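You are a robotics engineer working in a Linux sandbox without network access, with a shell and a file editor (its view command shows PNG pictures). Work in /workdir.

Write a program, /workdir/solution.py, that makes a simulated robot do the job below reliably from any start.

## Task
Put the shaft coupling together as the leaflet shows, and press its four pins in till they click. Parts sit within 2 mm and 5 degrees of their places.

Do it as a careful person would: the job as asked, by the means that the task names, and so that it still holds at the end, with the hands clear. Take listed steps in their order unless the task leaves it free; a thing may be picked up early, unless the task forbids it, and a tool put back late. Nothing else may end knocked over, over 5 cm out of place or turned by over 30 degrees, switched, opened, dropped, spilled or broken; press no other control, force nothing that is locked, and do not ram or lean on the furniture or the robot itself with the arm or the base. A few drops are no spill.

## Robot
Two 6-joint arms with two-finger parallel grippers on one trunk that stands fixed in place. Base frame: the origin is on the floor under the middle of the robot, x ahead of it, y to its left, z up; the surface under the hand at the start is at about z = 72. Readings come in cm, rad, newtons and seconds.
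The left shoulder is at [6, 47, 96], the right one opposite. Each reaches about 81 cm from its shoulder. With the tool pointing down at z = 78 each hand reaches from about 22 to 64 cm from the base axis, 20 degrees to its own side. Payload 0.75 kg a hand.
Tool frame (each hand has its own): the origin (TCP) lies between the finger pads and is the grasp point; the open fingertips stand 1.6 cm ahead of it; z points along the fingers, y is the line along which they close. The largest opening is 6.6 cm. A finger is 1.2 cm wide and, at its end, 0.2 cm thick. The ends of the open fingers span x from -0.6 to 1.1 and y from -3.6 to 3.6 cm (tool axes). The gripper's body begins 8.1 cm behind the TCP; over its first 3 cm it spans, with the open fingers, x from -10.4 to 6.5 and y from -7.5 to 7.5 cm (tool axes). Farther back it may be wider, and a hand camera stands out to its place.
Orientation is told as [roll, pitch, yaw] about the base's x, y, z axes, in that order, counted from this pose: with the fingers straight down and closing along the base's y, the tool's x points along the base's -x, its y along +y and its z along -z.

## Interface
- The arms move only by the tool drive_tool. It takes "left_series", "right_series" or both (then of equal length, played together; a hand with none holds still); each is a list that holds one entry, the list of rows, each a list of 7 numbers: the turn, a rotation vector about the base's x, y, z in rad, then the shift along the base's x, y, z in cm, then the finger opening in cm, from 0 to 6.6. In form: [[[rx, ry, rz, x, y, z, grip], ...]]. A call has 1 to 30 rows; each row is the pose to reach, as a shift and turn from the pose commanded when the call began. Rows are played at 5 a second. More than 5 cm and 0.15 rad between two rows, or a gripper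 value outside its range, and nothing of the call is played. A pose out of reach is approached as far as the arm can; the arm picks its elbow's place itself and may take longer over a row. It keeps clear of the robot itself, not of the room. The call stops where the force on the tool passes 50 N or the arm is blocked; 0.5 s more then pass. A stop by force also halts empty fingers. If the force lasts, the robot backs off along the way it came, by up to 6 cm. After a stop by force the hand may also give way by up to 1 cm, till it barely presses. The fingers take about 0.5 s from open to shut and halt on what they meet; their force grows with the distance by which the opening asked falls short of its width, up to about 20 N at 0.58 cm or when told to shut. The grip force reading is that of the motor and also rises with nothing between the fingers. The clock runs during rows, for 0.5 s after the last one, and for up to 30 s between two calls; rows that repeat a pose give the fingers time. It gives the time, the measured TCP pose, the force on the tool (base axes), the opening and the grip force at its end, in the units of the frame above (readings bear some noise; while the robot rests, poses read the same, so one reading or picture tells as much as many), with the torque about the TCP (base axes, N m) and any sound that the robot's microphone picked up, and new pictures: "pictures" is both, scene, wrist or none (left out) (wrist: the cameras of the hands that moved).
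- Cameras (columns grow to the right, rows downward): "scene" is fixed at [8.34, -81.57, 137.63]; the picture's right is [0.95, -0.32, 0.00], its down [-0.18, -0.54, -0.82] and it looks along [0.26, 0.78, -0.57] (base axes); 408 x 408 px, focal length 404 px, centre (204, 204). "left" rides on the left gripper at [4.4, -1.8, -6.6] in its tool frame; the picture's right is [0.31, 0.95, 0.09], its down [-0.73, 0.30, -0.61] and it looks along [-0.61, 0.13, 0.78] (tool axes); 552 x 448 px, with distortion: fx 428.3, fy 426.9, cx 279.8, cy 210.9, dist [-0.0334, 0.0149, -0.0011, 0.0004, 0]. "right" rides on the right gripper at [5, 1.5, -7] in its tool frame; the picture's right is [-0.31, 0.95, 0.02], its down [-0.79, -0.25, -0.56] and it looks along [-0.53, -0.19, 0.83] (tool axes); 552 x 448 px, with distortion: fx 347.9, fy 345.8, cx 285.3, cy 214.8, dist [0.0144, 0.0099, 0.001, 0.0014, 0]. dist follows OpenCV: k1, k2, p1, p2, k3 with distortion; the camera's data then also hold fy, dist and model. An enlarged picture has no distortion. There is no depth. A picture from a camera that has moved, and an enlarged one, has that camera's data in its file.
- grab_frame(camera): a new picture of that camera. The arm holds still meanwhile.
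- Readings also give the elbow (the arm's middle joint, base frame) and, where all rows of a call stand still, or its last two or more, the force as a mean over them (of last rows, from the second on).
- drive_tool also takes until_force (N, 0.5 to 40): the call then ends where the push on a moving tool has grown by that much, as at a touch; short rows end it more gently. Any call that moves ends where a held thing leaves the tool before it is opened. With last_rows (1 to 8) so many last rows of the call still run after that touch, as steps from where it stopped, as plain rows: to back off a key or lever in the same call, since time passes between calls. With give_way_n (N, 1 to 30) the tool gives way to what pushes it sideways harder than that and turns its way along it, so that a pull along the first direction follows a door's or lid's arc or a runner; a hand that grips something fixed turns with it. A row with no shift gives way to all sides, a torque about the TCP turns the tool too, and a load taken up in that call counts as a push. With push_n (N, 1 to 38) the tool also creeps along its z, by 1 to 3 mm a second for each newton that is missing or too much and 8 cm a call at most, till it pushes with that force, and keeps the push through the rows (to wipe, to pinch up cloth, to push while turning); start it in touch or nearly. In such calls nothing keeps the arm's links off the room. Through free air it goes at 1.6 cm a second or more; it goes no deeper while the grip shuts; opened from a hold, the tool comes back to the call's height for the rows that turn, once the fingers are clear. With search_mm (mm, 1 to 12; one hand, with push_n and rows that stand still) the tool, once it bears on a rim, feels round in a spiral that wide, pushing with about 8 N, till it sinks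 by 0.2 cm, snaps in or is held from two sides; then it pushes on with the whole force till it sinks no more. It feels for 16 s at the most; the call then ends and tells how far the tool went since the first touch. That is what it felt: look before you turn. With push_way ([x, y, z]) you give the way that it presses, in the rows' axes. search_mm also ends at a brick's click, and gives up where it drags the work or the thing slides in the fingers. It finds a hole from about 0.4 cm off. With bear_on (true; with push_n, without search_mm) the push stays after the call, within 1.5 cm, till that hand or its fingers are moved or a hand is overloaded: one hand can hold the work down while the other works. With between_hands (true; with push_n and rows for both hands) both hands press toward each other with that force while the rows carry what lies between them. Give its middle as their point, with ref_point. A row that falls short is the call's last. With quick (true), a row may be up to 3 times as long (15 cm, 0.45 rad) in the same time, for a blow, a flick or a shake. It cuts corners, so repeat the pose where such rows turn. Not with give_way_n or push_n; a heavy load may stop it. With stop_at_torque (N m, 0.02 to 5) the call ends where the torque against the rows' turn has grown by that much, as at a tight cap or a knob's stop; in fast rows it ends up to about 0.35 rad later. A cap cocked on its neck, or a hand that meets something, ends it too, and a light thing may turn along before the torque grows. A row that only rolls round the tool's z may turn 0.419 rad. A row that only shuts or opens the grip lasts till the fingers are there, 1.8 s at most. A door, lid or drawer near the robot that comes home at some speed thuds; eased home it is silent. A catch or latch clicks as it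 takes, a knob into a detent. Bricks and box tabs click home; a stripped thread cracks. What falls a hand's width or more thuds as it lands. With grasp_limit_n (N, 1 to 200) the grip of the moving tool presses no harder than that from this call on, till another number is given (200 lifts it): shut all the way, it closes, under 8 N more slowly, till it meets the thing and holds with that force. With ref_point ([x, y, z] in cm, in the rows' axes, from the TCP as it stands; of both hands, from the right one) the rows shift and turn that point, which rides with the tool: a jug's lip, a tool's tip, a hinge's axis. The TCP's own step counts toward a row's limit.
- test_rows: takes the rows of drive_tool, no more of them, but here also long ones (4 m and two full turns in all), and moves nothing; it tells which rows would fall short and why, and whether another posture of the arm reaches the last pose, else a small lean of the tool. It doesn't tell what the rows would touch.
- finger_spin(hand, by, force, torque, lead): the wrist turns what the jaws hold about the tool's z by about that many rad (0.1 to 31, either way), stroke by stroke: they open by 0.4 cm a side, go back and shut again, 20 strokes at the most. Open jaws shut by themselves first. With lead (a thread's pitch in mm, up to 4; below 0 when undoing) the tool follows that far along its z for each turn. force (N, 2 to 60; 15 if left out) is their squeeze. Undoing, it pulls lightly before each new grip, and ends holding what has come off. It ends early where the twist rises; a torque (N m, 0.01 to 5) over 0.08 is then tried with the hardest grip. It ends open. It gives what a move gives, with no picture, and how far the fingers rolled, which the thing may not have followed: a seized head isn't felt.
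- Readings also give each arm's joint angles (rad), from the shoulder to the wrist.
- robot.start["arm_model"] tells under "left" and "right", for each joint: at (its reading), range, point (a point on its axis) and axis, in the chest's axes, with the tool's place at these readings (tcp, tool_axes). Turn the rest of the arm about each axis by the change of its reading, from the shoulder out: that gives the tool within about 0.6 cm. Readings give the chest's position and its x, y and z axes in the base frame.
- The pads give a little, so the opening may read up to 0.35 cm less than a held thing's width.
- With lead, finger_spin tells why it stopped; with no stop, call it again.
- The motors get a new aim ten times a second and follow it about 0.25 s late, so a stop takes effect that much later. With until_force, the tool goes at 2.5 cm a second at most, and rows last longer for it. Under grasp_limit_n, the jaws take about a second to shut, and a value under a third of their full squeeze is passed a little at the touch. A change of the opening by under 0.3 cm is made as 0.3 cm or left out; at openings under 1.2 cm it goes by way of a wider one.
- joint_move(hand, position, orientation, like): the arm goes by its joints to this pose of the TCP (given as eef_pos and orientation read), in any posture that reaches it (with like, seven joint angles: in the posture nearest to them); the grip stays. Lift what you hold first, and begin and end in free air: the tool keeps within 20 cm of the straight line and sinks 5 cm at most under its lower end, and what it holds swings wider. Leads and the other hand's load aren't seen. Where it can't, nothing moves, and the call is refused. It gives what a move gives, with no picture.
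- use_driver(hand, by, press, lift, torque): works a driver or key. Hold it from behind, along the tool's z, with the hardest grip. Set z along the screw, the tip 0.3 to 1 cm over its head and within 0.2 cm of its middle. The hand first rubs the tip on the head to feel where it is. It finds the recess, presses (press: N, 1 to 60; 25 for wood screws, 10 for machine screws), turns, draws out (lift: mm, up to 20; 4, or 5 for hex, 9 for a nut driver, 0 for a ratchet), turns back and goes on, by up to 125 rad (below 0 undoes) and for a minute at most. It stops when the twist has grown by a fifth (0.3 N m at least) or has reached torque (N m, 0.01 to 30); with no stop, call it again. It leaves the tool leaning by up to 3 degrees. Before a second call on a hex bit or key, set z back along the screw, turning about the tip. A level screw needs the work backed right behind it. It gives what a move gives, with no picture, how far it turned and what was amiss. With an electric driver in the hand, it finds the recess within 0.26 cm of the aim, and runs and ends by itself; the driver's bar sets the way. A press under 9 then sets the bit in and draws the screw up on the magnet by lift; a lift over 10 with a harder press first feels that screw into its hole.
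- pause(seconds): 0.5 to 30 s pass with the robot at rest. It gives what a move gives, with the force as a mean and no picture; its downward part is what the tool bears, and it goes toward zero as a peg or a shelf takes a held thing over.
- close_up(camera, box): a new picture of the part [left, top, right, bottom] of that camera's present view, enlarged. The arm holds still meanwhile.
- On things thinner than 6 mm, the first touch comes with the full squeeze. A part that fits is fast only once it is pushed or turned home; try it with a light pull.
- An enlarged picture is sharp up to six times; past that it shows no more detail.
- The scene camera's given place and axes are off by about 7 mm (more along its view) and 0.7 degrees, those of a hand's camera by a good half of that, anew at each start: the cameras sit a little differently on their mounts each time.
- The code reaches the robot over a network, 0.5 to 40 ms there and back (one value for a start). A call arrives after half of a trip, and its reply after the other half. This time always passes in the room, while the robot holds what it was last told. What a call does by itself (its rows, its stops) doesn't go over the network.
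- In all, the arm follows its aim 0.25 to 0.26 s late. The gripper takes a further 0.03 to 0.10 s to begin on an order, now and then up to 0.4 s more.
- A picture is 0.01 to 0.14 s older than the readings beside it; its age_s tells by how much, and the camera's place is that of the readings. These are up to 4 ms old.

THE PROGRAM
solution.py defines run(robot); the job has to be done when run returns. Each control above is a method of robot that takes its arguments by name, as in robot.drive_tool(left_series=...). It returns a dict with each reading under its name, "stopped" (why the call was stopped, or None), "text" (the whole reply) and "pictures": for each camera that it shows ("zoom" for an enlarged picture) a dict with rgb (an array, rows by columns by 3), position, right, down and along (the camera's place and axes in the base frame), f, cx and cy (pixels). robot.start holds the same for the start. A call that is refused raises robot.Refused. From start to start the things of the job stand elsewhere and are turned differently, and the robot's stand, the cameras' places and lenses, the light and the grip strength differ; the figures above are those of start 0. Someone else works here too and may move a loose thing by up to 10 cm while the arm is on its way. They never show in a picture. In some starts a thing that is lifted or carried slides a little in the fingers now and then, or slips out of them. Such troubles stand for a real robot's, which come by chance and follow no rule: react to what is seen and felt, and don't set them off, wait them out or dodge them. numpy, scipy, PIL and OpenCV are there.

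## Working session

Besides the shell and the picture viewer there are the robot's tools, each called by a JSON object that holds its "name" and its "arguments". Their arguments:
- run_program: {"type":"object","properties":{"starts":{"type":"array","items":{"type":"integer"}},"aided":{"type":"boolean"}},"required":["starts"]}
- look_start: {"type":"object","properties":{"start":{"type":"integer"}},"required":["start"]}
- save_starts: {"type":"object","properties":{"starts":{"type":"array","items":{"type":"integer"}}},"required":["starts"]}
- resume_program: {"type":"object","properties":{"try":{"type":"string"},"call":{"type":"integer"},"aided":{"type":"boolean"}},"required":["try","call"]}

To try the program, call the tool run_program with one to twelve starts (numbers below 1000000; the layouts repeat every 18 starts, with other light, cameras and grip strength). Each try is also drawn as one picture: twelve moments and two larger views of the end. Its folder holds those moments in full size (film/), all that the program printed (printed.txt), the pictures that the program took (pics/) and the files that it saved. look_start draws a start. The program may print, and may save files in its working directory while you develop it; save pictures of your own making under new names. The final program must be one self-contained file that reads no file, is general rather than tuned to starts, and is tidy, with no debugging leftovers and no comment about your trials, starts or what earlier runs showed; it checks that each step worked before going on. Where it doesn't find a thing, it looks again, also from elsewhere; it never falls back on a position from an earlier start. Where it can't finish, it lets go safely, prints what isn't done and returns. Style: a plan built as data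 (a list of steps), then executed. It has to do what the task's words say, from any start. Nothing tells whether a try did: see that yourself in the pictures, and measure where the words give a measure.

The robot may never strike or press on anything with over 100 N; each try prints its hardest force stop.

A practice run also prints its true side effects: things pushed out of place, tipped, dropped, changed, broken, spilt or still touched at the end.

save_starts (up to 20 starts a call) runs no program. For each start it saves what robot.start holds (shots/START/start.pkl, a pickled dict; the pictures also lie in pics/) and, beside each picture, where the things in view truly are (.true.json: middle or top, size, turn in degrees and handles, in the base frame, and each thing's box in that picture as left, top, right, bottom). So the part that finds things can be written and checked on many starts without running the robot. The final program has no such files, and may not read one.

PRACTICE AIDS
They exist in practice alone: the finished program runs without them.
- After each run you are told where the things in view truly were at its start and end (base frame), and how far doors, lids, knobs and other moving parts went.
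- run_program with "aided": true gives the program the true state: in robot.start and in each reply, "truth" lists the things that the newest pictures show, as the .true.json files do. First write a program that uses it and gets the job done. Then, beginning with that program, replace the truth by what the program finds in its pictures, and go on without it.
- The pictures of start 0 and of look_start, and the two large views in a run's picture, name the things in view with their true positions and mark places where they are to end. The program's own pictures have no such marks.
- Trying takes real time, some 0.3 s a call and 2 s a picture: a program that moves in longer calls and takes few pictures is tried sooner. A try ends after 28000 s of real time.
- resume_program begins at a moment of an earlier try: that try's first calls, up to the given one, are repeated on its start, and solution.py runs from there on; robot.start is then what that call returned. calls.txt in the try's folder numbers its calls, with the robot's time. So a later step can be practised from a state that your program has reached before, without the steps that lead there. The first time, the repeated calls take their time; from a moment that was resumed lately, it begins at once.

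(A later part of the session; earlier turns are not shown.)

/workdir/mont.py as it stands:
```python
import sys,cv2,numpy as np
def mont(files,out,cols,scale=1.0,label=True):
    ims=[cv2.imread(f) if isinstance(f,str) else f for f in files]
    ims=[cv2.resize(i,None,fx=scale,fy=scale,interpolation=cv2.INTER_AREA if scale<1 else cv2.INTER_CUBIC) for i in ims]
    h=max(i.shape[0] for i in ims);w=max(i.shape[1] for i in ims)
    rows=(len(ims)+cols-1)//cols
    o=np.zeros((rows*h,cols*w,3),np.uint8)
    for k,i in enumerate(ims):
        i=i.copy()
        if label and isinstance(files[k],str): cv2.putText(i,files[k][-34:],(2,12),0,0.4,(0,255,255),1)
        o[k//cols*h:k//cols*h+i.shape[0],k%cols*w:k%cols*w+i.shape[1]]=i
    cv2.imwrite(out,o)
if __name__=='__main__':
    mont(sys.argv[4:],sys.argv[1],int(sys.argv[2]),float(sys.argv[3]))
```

{"name": "run_program", "arguments": {"starts": [55,57,58,59,60,63,64,65,67,68], "aided": true}}

```text
start 55: the program ran to its end; ended at 16 s after 19 calls; force stops 0; side effects: none; picture: runs/017_start55/film.png
truly, at the start (base frame, cm): coupling half middle [45.5, 3.8, 76.8], turned 149.0 degrees; coupling hub middle [46.3, -18.5, 75.3], turned -132.0 degrees; rubber bush middle [33.2, -12.2, 74.2], turned -73.0 degrees; rubber bush middle [35.3, -16.8, 74.2], turned -8.0 degrees; rubber bush middle [35.6, -21.9, 74.2], turned -97.0 degrees; rubber bush middle [35.3, -25.7, 74.2], turned -62.0 degrees; coupling pin middle [36.5, 28.9, 75.3], turned 140.0 degrees; coupling pin middle [38.6, 20.2, 75.3], turned 86.0 degrees; coupling pin middle [42.5, 34.2, 75.3], turned -115.0 degrees; coupling pin middle [47.7, 22.6, 75.3], turned 110.0 degrees; coupling bush tray middle [40.0, -19.4, 73.6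], turned -88.0 degrees; coupling pin tray middle [41.0, 28.0, 73.9], turned -74.0 degrees; flapped carton near flap middle [61.5, 12.3, 83.0], turned to 180.6 degrees (shut 0.0, open 186.0); shaft coupling leaflet middle [66.0, -21.5, 86.2], turned -85.0 degrees; steel sleeve middle [67.3, 34.0, 79.5], turned 82.0 degrees; steel sleeve middle [67.8, 37.1, 79.6], turned 28.0 degrees
truly, at the end (base frame, cm): coupling half middle [45.5, 3.8, 76.8], turned 149.0 degrees; coupling hub middle [46.3, -18.5, 75.3], turned -132.0 degrees; rubber bush middle [33.2, -12.2, 74.2], turned -73.0 degrees; rubber bush middle [35.3, -16.8, 74.2], turned -8.0 degrees; rubber bush middle [35.6, -21.9, 74.2], turned -97.0 degrees; rubber bush middle [35.3, -25.7, 74.2], turned -62.0 degrees; coupling pin middle [36.5, 28.9, 75.3], turned 140.0 degrees; coupling pin middle [38.6, 20.2, 75.3], turned 86.0 degrees; coupling pin middle [42.5, 34.2, 75.3], turned -115.0 degrees; coupling pin middle [47.7, 22.6, 75.3], turned 110.0 degrees; coupling pin tray middle [41.0, 28.0, 73.9], turned -74.0 degrees; coupling bush tray middle [40.0, -19.4, 73.6], turned -88.0 degrees; shaft coupling leaflet middle [66.0, -21.5, 86.2], turned -85.0 degrees; flapped carton near flap middle [61.5, 12.3, 83.0], turned to 180.6 degrees (shut 0.0, open 186.0)
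truly, parts that move: flapped carton near flap turns from 0 (shut) to 186 (open) degrees: 180.6 at the start, 180.6 to 180.6 on the way, 180.6 at the end

start 57: the program ran to its end; ended at 16 s after 19 calls; force stops 0; side effects: none; picture: runs/017_start57/film.png
truly, at the start (base frame, cm): coupling half middle [31.8, -9.3, 75.9], turned 25.0 degrees; coupling hub middle [41.2, 9.4, 74.4], turned -23.0 degrees; rubber bush middle [33.7, 21.9, 73.3], turned 150.0 degrees; rubber bush middle [31.0, 18.0, 73.3], turned 114.0 degrees; rubber bush middle [30.0, 12.4, 73.3], turned 82.0 degrees; rubber bush middle [28.2, 4.9, 73.3], turned -136.0 degrees; coupling pin middle [31.0, -24.6, 74.4], turned -150.0 degrees; coupling pin middle [28.5, -36.3, 74.4], turned -71.0 degrees; coupling pin middle [38.5, -27.4, 74.4], turned -21.0 degrees; coupling pin middle [38.5, -32.8, 74.4], turned -30.0 degrees; coupling bush tray middle [36.2, 12.5, 72.7], turned -102.0 degrees; flapped carton near flap middle [59.2, -4.5, 83.9], turned to 165.4 degrees (shut 0.0, open 186.0); coupling pin tray middle [33.7, -30.0, 73.0], turned -93.0 degrees; steel sleeve middle [62.3, 28.4, 79.0], turned 103.0 degrees; steel sleeve middle [64.6, 26.9, 79.6], turned 50.0 degrees; steel sleeve middle [68.8, 16.2, 78.7], turned 103.0 degrees
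truly, at the end (base frame, cm): coupling half middle [31.8, -9.3, 75.9], turned 25.0 degrees; coupling hub middle [41.2, 9.4, 74.4], turned -23.0 degrees; rubber bush middle [33.7, 21.9, 73.3], turned 150.0 degrees; rubber bush middle [31.0, 18.0, 73.3], turned 114.0 degrees; rubber bush middle [30.0, 12.4, 73.3], turned 82.0 degrees; rubber bush middle [28.2, 4.9, 73.3], turned -136.0 degrees; coupling pin middle [31.0, -24.6, 74.4], turned -150.0 degrees; coupling pin middle [28.5, -36.3, 74.4], turned -71.0 degrees; coupling pin middle [38.5, -27.4, 74.4], turned -21.0 degrees; coupling pin middle [38.5, -32.8, 74.4], turned -30.0 degrees; coupling pin tray middle [33.7, -30.0, 73.0], turned -93.0 degrees; shaft coupling leaflet middle [57.9, -36.9, 85.3], turned -93.0 degrees; coupling bush tray middle [36.2, 12.5, 72.7], turned -102.0 degrees
truly, parts that move: flapped carton near flap turns from 0 (shut) to 186 (open) degrees: 165.4 at the start, 165.4 to 165.4 on the way, 165.4 at the end

start 58: the program ran to its end; ended at 16 s after 19 calls; force stops 0; side effects: none; picture: runs/017_start58/film.png
truly, at the start (base frame, cm): coupling half middle [44.3, -1.0, 76.7], turned -72.0 degrees; coupling hub middle [32.2, -21.7, 75.2], turned -162.0 degrees; rubber bush middle [42.9, -32.3, 74.1], turned -117.0 degrees; rubber bush middle [40.8, -24.0, 74.1], turned -139.0 degrees; rubber bush middle [44.0, -19.7, 74.1], turned 67.0 degrees; rubber bush middle [40.8, -15.1, 74.1], turned 122.0 degrees; coupling pin middle [40.2, 27.4, 75.2], turned -56.0 degrees; coupling pin middle [40.8, 19.5, 75.2], turned -101.0 degrees; coupling pin middle [50.9, 24.8, 75.2], turned -174.0 degrees; coupling pin middle [50.9, 15.9, 75.2],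 turned 177.0 degrees; coupling pin tray middle [46.7, 22.3, 73.8], turned -93.0 degrees; coupling bush tray middle [37.1, -22.8, 73.5], turned 88.0 degrees; flapped carton near flap middle [66.2, 0.8, 83.2], turned to 177.7 degrees (shut 0.0, open 186.0)
truly, at the end (base frame, cm): coupling half middle [44.3, -1.0, 76.7], turned -72.0 degrees; coupling hub middle [32.2, -21.7, 75.2], turned -162.0 degrees; rubber bush middle [42.9, -32.3, 74.1], turned -117.0 degrees; rubber bush middle [40.8, -24.0, 74.1], turned -139.0 degrees; rubber bush middle [44.0, -19.7, 74.1], turned 67.0 degrees; rubber bush middle [40.8, -15.1, 74.1], turned 122.0 degrees; coupling pin middle [40.2, 27.4, 75.2], turned -56.0 degrees; coupling pin middle [40.8, 19.5, 75.2], turned -101.0 degrees; coupling pin middle [50.9, 24.8, 75.2], turned -174.0 degrees; coupling pin middle [50.9, 15.9, 75.2], turned 177.0 degrees; coupling bush tray middle [37.1, -22.8, 73.5], turned 88.0 degrees; coupling pin tray middle [46.7, 22.3, 73.8], turned -93.0 degrees; shaft coupling leaflet middle [65.1, -32.7, 86.1], turned -98.0 degrees
truly, parts that move: flapped carton near flap turns from 0 (shut) to 186 (open) degrees: 177.7 at the start, 177.7 to 177.7 on the way, 177.7 at the end

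start 59: the program ran to its end; ended at 16 s after 19 calls; force stops 0; side effects: none; picture: runs/017_start59/film.png
truly, at the start (base frame, cm): coupling half middle [54.7, -7.8, 75.7], turned 102.0 degrees; coupling hub middle [50.8, 14.1, 74.3], turned 50.0 degrees; rubber bush middle [43.3, 21.6, 73.2], turned -156.0 degrees; rubber bush middle [39.0, 17.0, 73.2], turned -159.0 degrees; rubber bush middle [39.8, 9.9, 73.2], turned 106.0 degrees; rubber bush middle [37.7, 7.0, 73.2], turned -106.0 degrees; coupling pin middle [39.3, -23.3, 74.3], turned 81.0 degrees; coupling pin middle [43.0, -31.1, 74.3], turned 59.0 degrees; coupling pin middle [50.2, -25.5, 74.3], turned 162.0 degrees; coupling pin middle [52.8, -30.2, 74.3], turned 108.0 degrees; coupling bush tray middle [47.1, 14.4, 72.6], turned -98.0 degrees; coupling pin tray middle [46.1, -28.0, 72.9], turned -84.0 degrees; flapped carton near flap middle [71.8, 0.9, 82.8], turned to 173.5 degrees (shut 0.0, open 186.0)
truly, at the end (base frame, cm): coupling half middle [54.7, -7.8, 75.7], turned 102.0 degrees; rubber bush middle [37.7, 7.0, 73.2], turned -106.0 degrees; coupling pin middle [39.3, -23.3, 74.3], turned 81.0 degrees; coupling pin middle [43.0, -31.1, 74.3], turned 59.0 degrees; coupling pin middle [50.2, -25.5, 74.3], turned 162.0 degrees; coupling pin middle [52.8, -30.2, 74.3], turned 108.0 degrees; coupling pin tray middle [46.1, -28.0, 72.9], turned -84.0 degrees; coupling bush tray middle [47.1, 14.4, 72.6], turned -98.0 degrees
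truly, parts that move: flapped carton near flap turns from 0 (shut) to 186 (open) degrees: 173.5 at the start, 173.5 to 173.5 on the way, 173.5 at the end

start 60: the program ran to its end; ended at 15 s after 19 calls; force stops 0; side effects: none; picture: runs/017_start60/film.png
truly, at the start (base frame, cm): coupling half middle [49.9, -8.1, 76.2], turned -56.0 degrees; coupling hub middle [55.5, -36.9, 74.8], turned 38.0 degrees; rubber bush middle [43.0, -27.3, 73.7], turned 67.0 degrees; rubber bush middle [45.6, -34.0, 73.7], turned -48.0 degrees; rubber bush middle [43.8, -38.9, 73.7], turned -147.0 degrees; rubber bush middle [43.5, -44.1, 73.7], turned 38.0 degrees; coupling pin middle [45.1, 21.5, 74.8], turned -160.0 degrees; coupling pin middle [45.3, 11.9, 74.8], turned -138.0 degrees; coupling pin middle [54.8, 23.6, 74.8], turned 85.0 degrees; coupling pin middle [55.1, 13.9, 74.8], turned -144.0 degrees; coupling bush tray middle [50.9, -35.7, 73.1], turned -90.0 degrees; coupling pin tray middle [51.6, 17.0, 73.4], turned -81.0 degrees
truly, at the end (base frame, cm): coupling half middle [49.9, -8.1, 76.2], turned -56.0 degrees; coupling hub middle [55.5, -36.9, 74.8], turned 38.0 degrees; rubber bush middle [43.0, -27.3, 73.7], turned 67.0 degrees; rubber bush middle [45.6, -34.0, 73.7], turned -48.0 degrees; rubber bush middle [43.8, -38.9, 73.7], turned -147.0 degrees; rubber bush middle [43.5, -44.1, 73.7], turned 38.0 degrees; coupling pin middle [45.1, 21.5, 74.8], turned -160.0 degrees; coupling pin middle [45.3, 11.9, 74.8], turned -138.0 degrees; coupling pin middle [54.8, 23.6, 74.8], turned 85.0 degrees; coupling bush tray middle [50.9, -35.7, 73.1], turned -90.0 degrees; coupling pin tray middle [51.6, 17.0, 73.4], turned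 -81.0 degrees

start 63: the program ran to its end; ended at 16 s after 19 calls; force stops 0; side effects: none; picture: runs/017_start63/film.png
truly, at the start (base frame, cm): coupling half middle [44.7, -3.9, 75.2], turned 137.0 degrees; coupling hub middle [51.0, 23.5, 73.8], turned 84.0 degrees; rubber bush middle [42.5, 31.7, 72.7], turned -146.0 degrees; rubber bush middle [39.5, 25.5, 72.7], turned 171.0 degrees; rubber bush middle [37.3, 21.5, 72.7], turned -115.0 degrees; rubber bush middle [37.5, 14.7, 72.7], turned 71.0 degrees; coupling pin middle [35.8, -23.1, 73.8], turned 119.0 degrees; coupling pin middle [31.7, -29.6, 73.8], turned 49.0 degrees; coupling pin middle [45.0, -26.4, 73.8], turned 66.0 degrees; coupling pin middle [41.8, -37.3, 73.8], turned 82.0 degrees; coupling bush tray middle [45.7, 23.4, 72.1], turned -100.0 degrees; coupling pin tray middle [40.2, -29.0, 72.4], turned -121.0 degrees; flapped carton near flap middle [68.5, -2.1, 83.5], turned to 163.9 degrees (shut 0.0, open 186.0)
truly, at the end (base frame, cm): coupling half middle [44.7, -3.9, 75.2], turned 137.0 degrees; coupling hub middle [51.0, 23.5, 73.8], turned 84.0 degrees; rubber bush middle [42.5, 31.7, 72.7], turned -146.0 degrees; rubber bush middle [39.5, 25.5, 72.7], turned 171.0 degrees; rubber bush middle [37.3, 21.5, 72.7], turned -115.0 degrees; rubber bush middle [37.5, 14.7, 72.7], turned 71.0 degrees; coupling pin middle [35.8, -23.1, 73.8], turned 119.0 degrees; coupling pin middle [31.7, -29.6, 73.8], turned 49.0 degrees; coupling pin middle [45.0, -26.4, 73.8], turned 66.0 degrees; coupling pin middle [41.8, -37.3, 73.8], turned 82.0 degrees; coupling pin tray middle [40.2, -29.0, 72.4], turned -121.0 degrees; coupling bush tray middle [45.7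, 23.4, 72.1], turned -100.0 degrees; shaft coupling leaflet middle [67.7, -35.2, 84.7], turned -98.0 degrees
truly, parts that move: flapped carton near flap turns from 0 (shut) to 186 (open) degrees: 163.9 at the start, 163.9 to 163.9 on the way, 163.9 at the end

start 64: the program ran to its end; ended at 16 s after 19 calls; force stops 0; side effects: none; picture: runs/017_start64/film.png
truly, at the start (base frame, cm): coupling half middle [32.6, -10.3, 75.9], turned 29.0 degrees; coupling hub middle [43.4, 17.8, 74.5], turned -115.0 degrees; rubber bush middle [30.1, 26.3, 73.4], turned -1.0 degrees; rubber bush middle [30.3, 20.4, 73.4], turned -168.0 degrees; rubber bush middle [31.6, 15.6, 73.4], turned -5.0 degrees; rubber bush middle [32.1, 5.3, 73.4], turned 29.0 degrees; coupling pin middle [27.4, -29.1, 74.5], turned -154.0 degrees; coupling pin middle [26.7, -40.1, 74.5], turned -24.0 degrees; coupling pin middle [34.2, -31.0, 74.5], turned 14.0 degrees; coupling pin middle [35.9, -39.9, 74.5], turned 35.0 degrees; coupling bush tray middle [36.9, 16.4, 72.8], turned -86.0 degrees; coupling pin tray middle [31.8, -33.7, 73.1], turned -91.0 degrees; shaft coupling leaflet middle [60.5, -39.5, 85.4], turned -94.0 degrees; flapped carton near flap middle [57.9, -5.9, 82.1], turned to 181.1 degrees (shut 0.0, open 186.0); steel sleeve middle [64.6, 18.0, 78.8], turned 84.0 degrees; flapped carton right flap middle [71.9, -18.7, 83.4], turned to 168.5 degrees (shut 0.0, open 178.0)
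truly, at the end (base frame, cm): coupling half middle [32.6, -10.3, 75.9], turned 29.0 degrees; coupling hub middle [43.4, 17.8, 74.5], turned -115.0 degrees; rubber bush middle [30.1, 26.3, 73.4], turned -1.0 degrees; rubber bush middle [30.3, 20.4, 73.4], turned -168.0 degrees; rubber bush middle [31.6, 15.6, 73.4], turned -5.0 degrees; rubber bush middle [32.1, 5.3, 73.4], turned 29.0 degrees; coupling pin middle [27.4, -29.1, 74.5], turned -154.0 degrees; coupling pin middle [26.7, -40.1, 74.5], turned -24.0 degrees; coupling pin middle [34.2, -31.0, 74.5], turned 14.0 degrees; coupling pin middle [35.9, -39.9, 74.5], turned 35.0 degrees; coupling pin tray middle [31.8, -33.7, 73.1], turned -91.0 degrees; coupling bush tray middle [36.9, 16.4, 72.8], turned -86.0 degrees; steel sleeve middle [44.5, 57.0, 73.3], turned -126.0 degrees; shaft coupling leaflet middle [60.5, -39.5, 85.4], turned -94.0 degrees; steel sleeve middle [61.1, 60.4, 92.8], turned -75.0 degrees; steel sleeve middle [62.3, 59.3, 94.7], turned 64.0 degrees
truly, parts that move: flapped carton near flap turns from 0 (shut) to 186 (open) degrees: 181.1 at the start, 181.1 to 181.1 on the way, 181.1 at the end; flapped carton right flap turns from 0 (shut) to 178 (open) degrees: 168.5 at the start, 168.5 to 168.5 on the way, 168.5 at the end

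start 65: the program ran to its end; ended at 16 s after 19 calls; force stops 0; side effects: none; picture: runs/017_start65/film.png
truly, at the start (base frame, cm): coupling half middle [35.1, -3.5, 75.5], turned 151.0 degrees; coupling hub middle [39.8, -23.4, 74.1], turned -50.0 degrees; rubber bush middle [28.8, -13.5, 73.0], turned 8.0 degrees; rubber bush middle [30.6, -20.3, 73.0], turned 91.0 degrees; rubber bush middle [29.1, -25.5, 73.0], turned -124.0 degrees; rubber bush middle [31.8, -30.7, 73.0], turned 48.0 degrees; coupling pin middle [22.9, 24.2, 74.1], turned -90.0 degrees; coupling pin middle [24.5, 14.9, 74.1], turned -154.0 degrees; coupling pin middle [31.9, 27.4, 74.1], turned -38.0 degrees; coupling pin middle [32.9, 15.9, 74.1], turned 78.0 degrees; coupling bush tray middle [35.7, -22.2, 72.4], turned -83.0 degrees; coupling pin tray middle [28.0, 22.4, 72.7], turned -83.0 degrees; flapped carton near flap middle [57.7, 6.6, 81.1], turned to 186.0 degrees (shut 0.0, open 186.0); steel sleeve middle [54.1, 28.6, 78.3], turned 94.0 degrees; rusty steel sleeve middle [56.9, 30.4, 81.0], turned -111.0 degrees; steel sleeve middle [55.0, 35.0, 80.8], turned -125.0 degrees
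truly, at the end (base frame, cm): coupling half middle [35.1, -3.5, 75.5], turned 151.0 degrees; coupling hub middle [39.8, -23.4, 74.1], turned -50.0 degrees; rubber bush middle [28.8, -13.5, 73.0], turned 8.0 degrees; rubber bush middle [30.6, -20.3, 73.0], turned 91.0 degrees; rubber bush middle [29.1, -25.5, 73.0], turned -124.0 degrees; rubber bush middle [31.8, -30.7, 73.0], turned 48.0 degrees; coupling pin middle [22.9, 24.2, 74.1], turned -90.0 degrees; coupling pin middle [24.5, 14.9, 74.1], turned -154.0 degrees; coupling pin middle [31.9, 27.4, 74.1], turned -38.0 degrees; steel sleeve middle [49.6, 41.7, 78.7], turned 94.0 degrees; steel sleeve middle [51.7, 39.8, 79.2], turned 40.0 degrees; coupling pin tray middle [28.0, 22.4, 72.7], turned -83.0 degrees; steel sleeve middle [50.5, 35.1, 76.8], turned -86.0 degrees; steel sleeve middle [55.0, 35.0, 80.8], turned -125.0 degrees; coupling bush tray middle [35.7, -22.2, 72.4], turned -83.0 degrees; steel sleeve middle [52.2, 40.0, 76.5], turned 20.0 degrees
truly, parts that move: flapped carton near flap turns from 0 (shut) to 186 (open) degrees: 186 at the start, 186 to 186 on the way, 186 at the end

start 67: the program ran to its end; ended at 16 s after 19 calls; force stops 0; side effects: none; picture: runs/017_start67/film.png
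truly, at the start (base frame, cm): coupling half middle [47.1, -15.3, 75.9], turned -12.0 degrees; coupling hub middle [43.6, 8.0, 74.5], turned -30.0 degrees; rubber bush middle [33.5, 18.4, 73.4], turned 39.0 degrees; rubber bush middle [34.5, 10.7, 73.4], turned 116.0 degrees; rubber bush middle [33.0, 6.6, 73.4], turned -31.0 degrees; rubber bush middle [34.2, 3.0, 73.4], turned 105.0 degrees; coupling pin middle [31.9, -37.5, 74.5], turned -77.0 degrees; coupling pin middle [32.9, -45.5, 74.5], turned -148.0 degrees; coupling pin middle [41.2, -36.5, 74.5], turned -72.0 degrees; coupling pin middle [42.5, -46.1, 74.5], turned 150.0 degrees; coupling bush tray middle [40.6, 9.3, 72.8], turned -88.0 degrees; coupling pin tray middle [38.6, -43.0, 73.1], turned -90.0 degrees; flapped carton near flap middle [64.3, -9.2, 81.4], turned to 186.0 degrees (shut 0.0, open 186.0); shaft coupling leaflet middle [65.8, -43.2, 85.3], turned -90.0 degrees; steel sleeve middle [64.2, 17.5, 78.7], turned 46.0 degrees; rusty steel sleeve middle [67.4, 16.6, 81.3], turned -159.0 degrees
truly, at the end (base frame, cm): coupling half middle [47.1, -15.3, 75.9], turned -12.0 degrees; coupling hub middle [43.6, 8.0, 74.5], turned -30.0 degrees; rubber bush middle [33.5, 18.4, 73.4], turned 39.0 degrees; rubber bush middle [34.5, 10.7, 73.4], turned 116.0 degrees; rubber bush middle [33.0, 6.6, 73.4], turned -31.0 degrees; rubber bush middle [34.2, 3.0, 73.4], turned 105.0 degrees; coupling pin middle [31.9, -37.5, 74.5], turned -77.0 degrees; coupling pin middle [32.9, -45.5, 74.5], turned -148.0 degrees; coupling pin middle [41.2, -36.5, 74.5], turned -72.0 degrees; coupling pin middle [42.5, -46.1, 74.5], turned 150.0 degrees; coupling pin tray middle [38.6, -43.0, 73.1], turned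 -90.0 degrees; coupling bush tray middle [40.6, 9.3, 72.8], turned -88.0 degrees; shaft coupling leaflet middle [65.8, -43.2, 85.3], turned -90.0 degrees; steel sleeve middle [50.7, 62.4, 73.3], turned -133.0 degrees
truly, parts that move: flapped carton near flap turns from 0 (shut) to 186 (open) degrees: 186 at the start, 186 to 186 on the way, 186 at the end

start 68: the program ran to its end; ended at 16 s after 19 calls; force stops 0; side effects: none; picture: runs/017_start68/film.png
truly, at the start (base frame, cm): coupling half middle [42.5, -7.1, 75.5], turned 65.0 degrees; coupling hub middle [45.8, 14.9, 74.1], turned -6.0 degrees; rubber bush middle [30.5, 23.5, 73.0], turned -105.0 degrees; rubber bush middle [33.7, 17.5, 73.0], turned -131.0 degrees; rubber bush middle [33.8, 14.0, 73.0], turned 173.0 degrees; rubber bush middle [34.4, 4.8, 73.0], turned 149.0 degrees; coupling pin middle [35.9, -22.6, 74.1], turned -68.0 degrees; coupling pin middle [36.6, -31.2, 74.1], turned -82.0 degrees; coupling pin middle [44.7, -20.1, 74.1], turned -137.0 degrees; coupling pin middle [43.9, -31.4, 74.1], turned -156.0 degrees; coupling pin tray middle [40.4, -27.8, 72.7], turned -80.0 degrees; flapped carton near flap middle [61.2, -0.6, 83.3], turned to 167.8 degrees (shut 0.0, open 186.0); coupling bush tray middle [39.4, 16.2, 72.4], turned -82.0 degrees; shaft coupling leaflet middle [68.1, -32.8, 85.0], turned -86.0 degrees; flapped carton right flap middle [76.1, -12.1, 82.7], turned to 173.1 degrees (shut 0.0, open 178.0); crumpled plastic bag middle [76.7, -1.9, 83.9]
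truly, at the end (base frame, cm): coupling half middle [42.5, -7.1, 75.5], turned 65.0 degrees; coupling hub middle [45.8, 14.9, 74.1], turned -6.0 degrees; rubber bush middle [30.5, 23.5, 73.0], turned -105.0 degrees; rubber bush middle [33.7, 17.5, 73.0], turned -131.0 degrees; rubber bush middle [33.8, 14.0, 73.0], turned 173.0 degrees; rubber bush middle [34.4, 4.8, 73.0], turned 149.0 degrees; coupling pin middle [35.9, -22.6, 74.1], turned -68.0 degrees; coupling pin middle [36.6, -31.2, 74.1], turned -82.0 degrees; coupling pin middle [44.7, -20.1, 74.1], turned -137.0 degrees; coupling pin middle [43.9, -31.4, 74.1], turned -156.0 degrees; coupling pin tray middle [40.4, -27.8, 72.7], turned -80.0 degrees; coupling bush tray middle [39.4, 16.2, 72.4], turned -82.0 degrees; steel sleeve middle [63.6, 36.7, 78.7], turned 88.0 degrees; shaft coupling leaflet middle [68.1, -32.8, 85.0], turned -86.0 degrees; steel sleeve middle [68.3, 29.5, 80.8], turned -130.0 degrees
truly, parts that move: flapped carton near flap turns from 0 (shut) to 186 (open) degrees: 167.8 at the start, 167.8 to 167.8 on the way, 167.8 at the end; flapped carton right flap turns from 0 (shut) to 178 (open) degrees: 173.1 at the start, 173.1 to 173.1 on the way, 173.1 at the end
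```

```bash
cd /workdir; python3 mont.py v/a.png 6 .36 $(for d in runs/017_*; do ls $d/pics/*.png | grep -v 000_; done)
```

```text
(no output)
```

View /workdir/v/a.png

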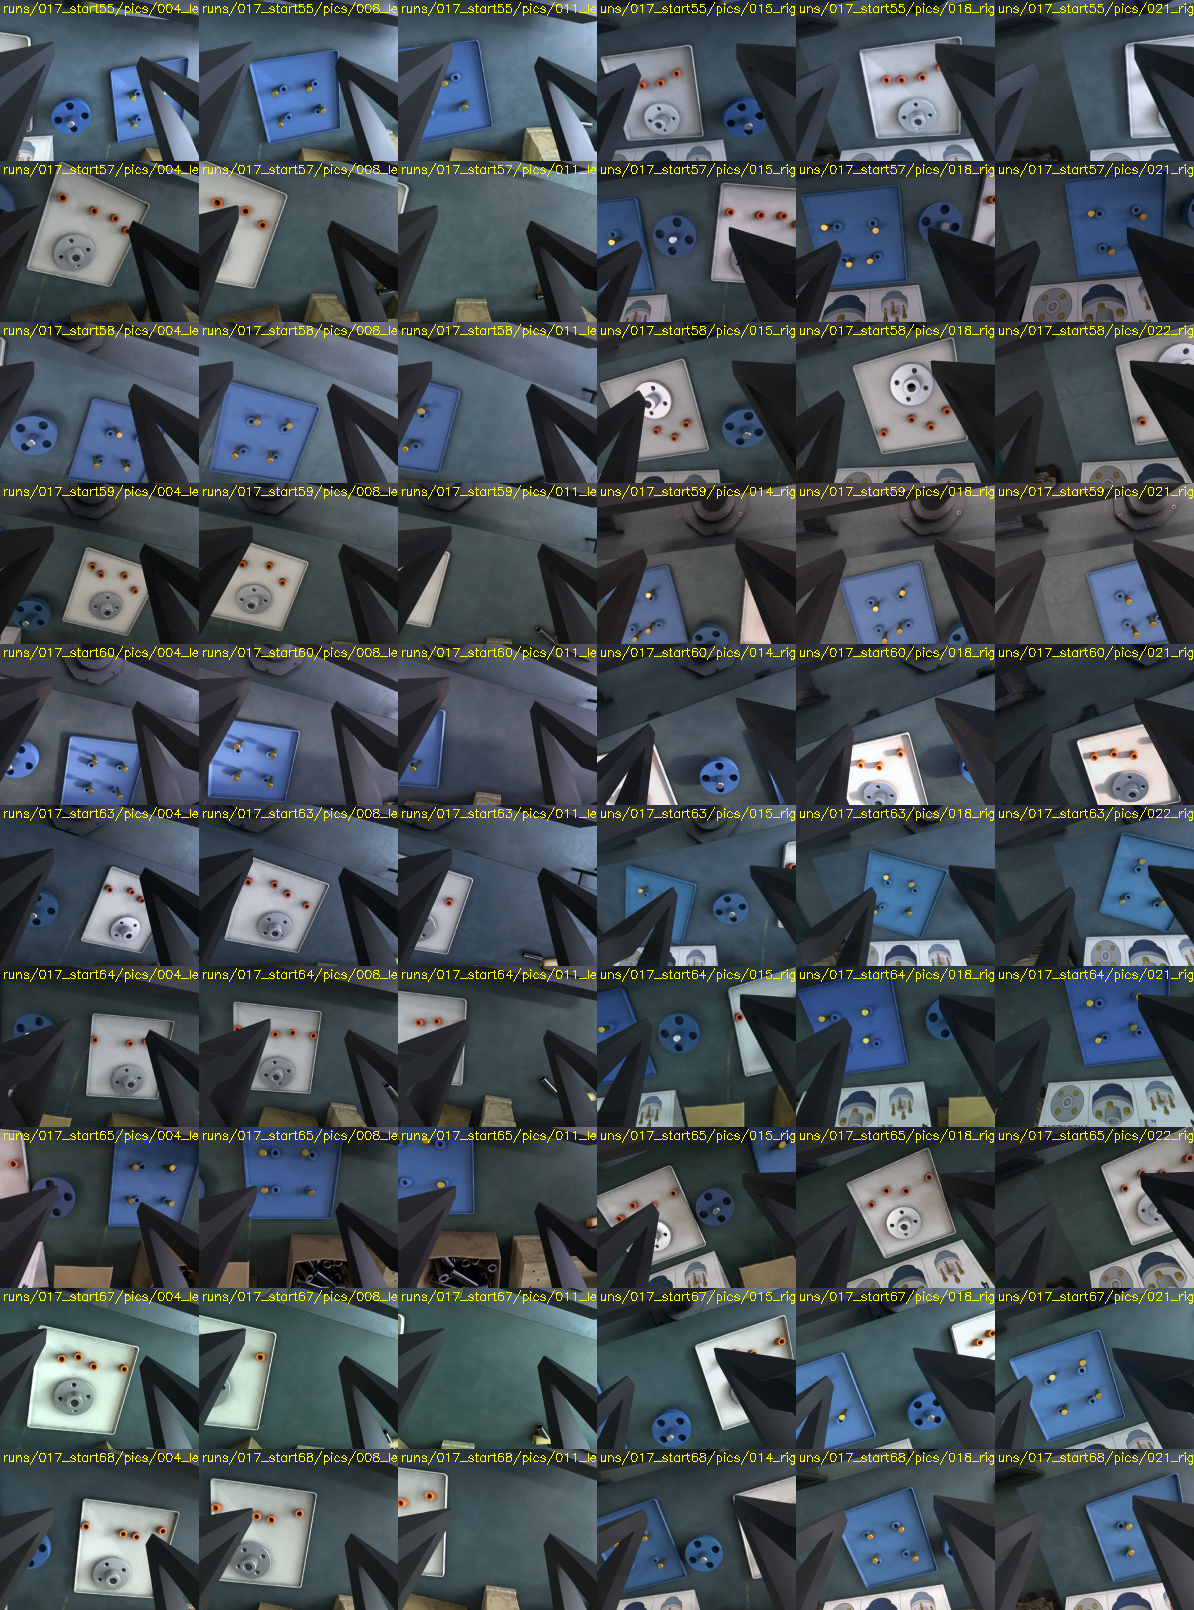

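```bash
cd /workdir && ls && wc -l src/* && cat src/a_geometry.py src/b_shapes.py
```

```text
base.py
exp.py
exp_common.py
fit0.py
lay.py
mont.py
o.txt
obs.pkl
pics
plot.py
runs
shots
show.py
solution.py
src
start0
t1.py
t10.py
t2.py
t3.py
t4.py
t5.py
t6.py
t7.py
t8.py
t9.py
v
  127 src/a_geometry.py
  108 src/b_shapes.py
  118 src/c_vision.py
   52 src/d_chain.py
  130 src/e_arm.py
  535 total
from dataclasses import dataclass, field

import cv2
import numpy as np
from scipy import ndimage
from scipy.spatial.transform import Rotation

# ---------------------------------------------------------------- geometry

UP = np.array([0.0, 0.0, 1.0])
FINGERS_DOWN = np.diag([-1.0, 1.0, -1.0])
QUARTER = np.pi / 2
norm = np.linalg.norm


def vec(*values):
    return np.array(values, float)


def unit(v):
    return v / np.maximum(norm(v, axis=-1, keepdims=True), 1e-12)


def turn(rotvec):
    return Rotation.from_rotvec(rotvec).as_matrix()


def rotvec_of(matrix):
    return Rotation.from_matrix(matrix).as_rotvec()


def swing(a, b):
    """The shortest rotation vector that takes direction a to direction b."""
    axis = np.cross(a, b)
    return unit(axis) * np.arctan2(norm(axis), a @ b)


def wrap(angle, period=2 * np.pi):
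    return (angle + period / 2) % period - period / 2


def bearing(v):
    return np.arctan2(v[1], v[0])


def heading(angle):
    return np.stack([np.cos(angle), np.sin(angle), np.zeros_like(angle)], axis=-1)


@dataclass
class Pose:
    """A rigid transform; `a @ b` chains two of them, `a(points)` applies one."""
    p: np.ndarray
    R: np.ndarray = field(default_factory=lambda: np.eye(3))

    def __call__(self, points):
        return np.asarray(points) @ self.R.T + self.p

    def __matmul__(self, other):
        return Pose(self(other.p), self.R @ other.R)

    @property
    def inverse(self):
        return Pose(-self.p @ self.R, self.R.T)

    @property
    def axis(self):
        return self.R[:, 2]

    def moved(self, shift, rotvec=(0, 0, 0)):
        return Pose(self.p + shift, turn(rotvec) @ self.R)


class View:
    """A picture without distortion, and the pose of the camera that took it."""

    def __init__(self, picture, frame=None):
        axes = np.column_stack([picture["right"], picture["down"], picture["along"]])
        self.pose = Pose(np.array(picture["position"], float), Rotation.from_matrix(axes).as_matrix())
        if frame is not None:
            self.pose = frame @ self.pose
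        self.focal = vec(picture["f"], picture.get("fy", picture["f"]))
        self.centre = vec(picture["cx"], picture["cy"]) - 0.5
        self.rgb = np.ascontiguousarray(picture["rgb"], np.uint8)
        if picture.get("dist") is not None:
            lens = np.diag([*self.focal, 1.0])
            lens[:2, 2] = self.centre
            maps = cv2.initUndistortRectifyMap(lens, np.array(picture["dist"], float), None, lens,
                                               self.rgb.shape[1::-1], cv2.CV_32FC1)
            self.rgb = cv2.remap(self.rgb, *maps, cv2.INTER_CUBIC, borderMode=cv2.BORDER_REPLICATE)
        self.size = vec(*self.rgb.shape[1::-1])
        self.tone = cv2.GaussianBlur(np.log(self.rgb.astype(np.float32) + 40), (0, 0), 0.8)

    def depth(self, points):
        return self.pose.inverse(points)[..., 2]

    def project(self, points):
        local = self.pose.inverse(points)
        return local[..., :2] / np.maximum(local[..., 2:], 0.05) * self.focal + self.centre

    def ray(self, pixels):
        flat = (np.asarray(pixels) - self.centre) / self.focal
        return unit(np.concatenate([flat, np.ones_like(flat[..., :1])], axis=-1) @ self.pose.R.T)

    def at_height(self, pixels, z):
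        ray = self.ray(pixels)
        return self.pose.p + ray * (z - self.pose.p[2]) / np.minimum(ray[..., 2:], -1e-3)

    def shows(self, pixels, margin=3):
        return np.all((pixels >= margin) & (pixels <= self.size - 1 - margin), axis=-1)

    def scale(self, point):
        """Pixels per cm at a point."""
        return self.focal[0] / max(self.depth(point), 0.05)

    def cover(self, *point_sets):
        """The mask of what the convex hulls of these point sets cover."""
        mask = np.zeros(self.rgb.shape[:2], np.uint8)
        for points in point_sets:
            pixels = np.clip(self.project(points), -2e4, 2e4)
            cv2.fillConvexPoly(mask, cv2.convexHull(np.round(pixels).astype(np.int32)), 1)
        return mask > 0


def sample(image, pixels):
    """Bilinear samples of an image at a two-dimensional array of pixel positions."""
    return cv2.remap(image, pixels.astype(np.float32), None, cv2.INTER_LINEAR, borderMode=cv2.BORDER_REPLICATE)


# ---------------------------------------------------------------- shapes (cm)

HOLE_CIRCLE = 3.5
HALF_FACE = 4.6
HUB_FACE = 1.2
PIN_SHANK = 2.8
TIP = vec(0.25, 0.0, 1.6)  # midway between the fingertips, in the tool frame


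def hole_offset(index):
    return HOLE_CIRCLE * heading(index * QUARTER)


class Shape:
    """A turned part on its foot, as (height, radius) profiles of its outside, its bore and its four holes."""

    def __init__(self, name, outside, bore=(), holes=()):
        self.name = name
        self.outside, self.bore, self.holes = (np.array(x, float).reshape(-1, 2) for x in (outside, bore, holes))
        self.height = self.outside[-1, 0]
        self.radius = self.outside[:, 1].max()
        self.grip_width = 2 * self.outside[-2, 1]
        self.middle = UP * 0.6 * self.height
        self.extent = np.hypot(self.radius, 0.35 * self.height)

    def contains(self, points, skin=0.012):
        z, r = points[..., 2], np.hypot(points[..., 0], points[..., 1])
        below, above = (np.interp(z + dz, *self.outside.T, left=0, right=0) for dz in (-skin, skin))
        inside = r < np.minimum(below, above) - skin
        if len(self.bore):
            inside &= r > np.interp(z, *self.bore.T, left=-1) + skin
        if len(self.holes):
            x, y = np.abs(points[..., 0]), np.abs(points[..., 1])
            off_hole = np.hypot(np.maximum(x, y) - HOLE_CIRCLE, np.minimum(x, y))
            inside &= off_hole > np.interp(z, *self.holes.T, left=-1) + skin
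        return inside

    def edges(self, eye, spacing, with_holes=True):
        """Points and tangents of the edges seen from `eye`, in the part's own frame."""
        rings = [(UP * z, r) for z, r in [*self.outside, *self.bore]]
        if with_holes:
            rings += [(hole_offset(k) + UP * z, r) for k in range(4) for z, r in self.holes[1:]]
        points, tangents = [], []
        for centre, r in rings:
            angles = np.linspace(0, 2 * np.pi, int(np.clip(2 * np.pi * r / spacing, 16, 100)), endpoint=False)
            points.append(centre + r * heading(angles))
            tangents.append(heading(angles + QUARTER))
        for (z0, r), (z1, r1) in zip(self.outside, self.outside[1:]):
            if r == r1 and norm(eye[:2]) > 1.1 * r:
                heights = np.linspace(z0, z1, max(4, int(0.5 * (z1 - z0) / spacing)))[1:-1, None]
                for side in (1, -1):
                    points.append(r * heading(bearing(eye) + side * np.arccos(r / norm(eye[:2]))) + heights * UP)
                    tangents.append(np.ones_like(heights) * UP)
        points, tangents = np.vstack(points), np.vstack(tangents)
        steps = np.r_[0.06:0.6:0.06, 0.6:2 * self.extent:0.2][:, None]
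        seen = ~self.contains(points[:, None] + unit(eye - points)[:, None] * steps).any(axis=1)
        return points[seen], tangents[seen]

    def hulls(self, pose, margin=0.08):
        """Convex point sets that together enclose the part."""
        ring = heading(np.linspace(0, 2 * np.pi, 32))
        return [pose(np.vstack([(r + margin) * ring + UP * z for z in (z0 - 2 * margin, z1 + 2 * margin)]))
                for (z0, r), (z1, r1) in zip(self.outside, self.outside[1:]) if r == r1]


HALF = Shape("coupling half",
             outside=[(0, 3.4), (2.4, 3.4), (2.4, 5.07), (HALF_FACE, 5.07), (HALF_FACE, 0.9), (7.4, 0.9), (7.6, 0.7)],
             holes=[(2.8, 1.03), (4.5, 1.03), (HALF_FACE, 1.13)])
HUB = Shape("hub",
            outside=[(0, 5.08), (1.1, 5.08), (HUB_FACE, 4.99), (HUB_FACE, 1.9), (3.9, 1.9), (4.0, 1.8)],
            bore=[(0, 0.93), (3.9, 0.93), (4.0, 1.03)],
            holes=[(0, 0.53), (1.08, 0.53), (HUB_FACE, 0.65)])
BUSH = Shape("bush",
             outside=[(0, 0.88), (0.12, 1.0), (1.68, 1.0), (1.8, 0.88)],
             bore=[(0, 0.65), (0.12, 0.53), (1.68, 0.53), (1.8, 0.65)])
PIN = Shape("pin", outside=[(0, 0.38), (0.12, 0.5), (PIN_SHANK, 0.5), (PIN_SHANK, 0.8), (3.88, 0.8), (4.0, 0.68)])


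class Fingers:
    """The two wedge-shaped fingers at an opening, in the tool frame."""
    middle = TIP
    holes = ()

    def __init__(self, opening):
        self.opening = opening

    def corners(self, side, back):
        """Inner near, inner far, outer near and outer far corner, `back` cm behind the tip."""
        near, far = 0.75 + 0.197 * back, -0.24 - 0.357 * back
        inner, outer = self.opening / 2 + 0.1 * back, self.opening / 2 + 0.153 + 0.45 * back
        return np.array([(x, side * y, TIP[2] - back) for y in (inner, outer) for x in (near, far)])

    def edges(self, eye, spacing, with_holes=True):
        """The outline of the tips for a camera that looks between them."""
        points, tangents = [], []
        for side in (1, -1):
            tip, root = self.corners(side, 0.0), self.corners(side, 2.2)
            for a, b, count in ((root[1], tip[1], 20), (tip[1], tip[0], 16), (tip[0], tip[2], 2), (tip[2], root[2], 20)):
                points.append(np.linspace(a, b, count + 2)[1:-1])
                tangents.append(np.tile(side * unit(b - a), (count, 1)))
        return np.vstack(points), np.vstack(tangents)

    def hulls(self, pose, margin=0.08):
        grow = margin * np.array([(1, -1, 1), (-1, -1, 1), (1, 1, 1), (-1, 1, 1)])
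        return [pose(np.vstack([self.corners(side, back) + grow * (1, side, 1) for back in (0.0, 6.0)]))
                for side in (1, -1)]
```

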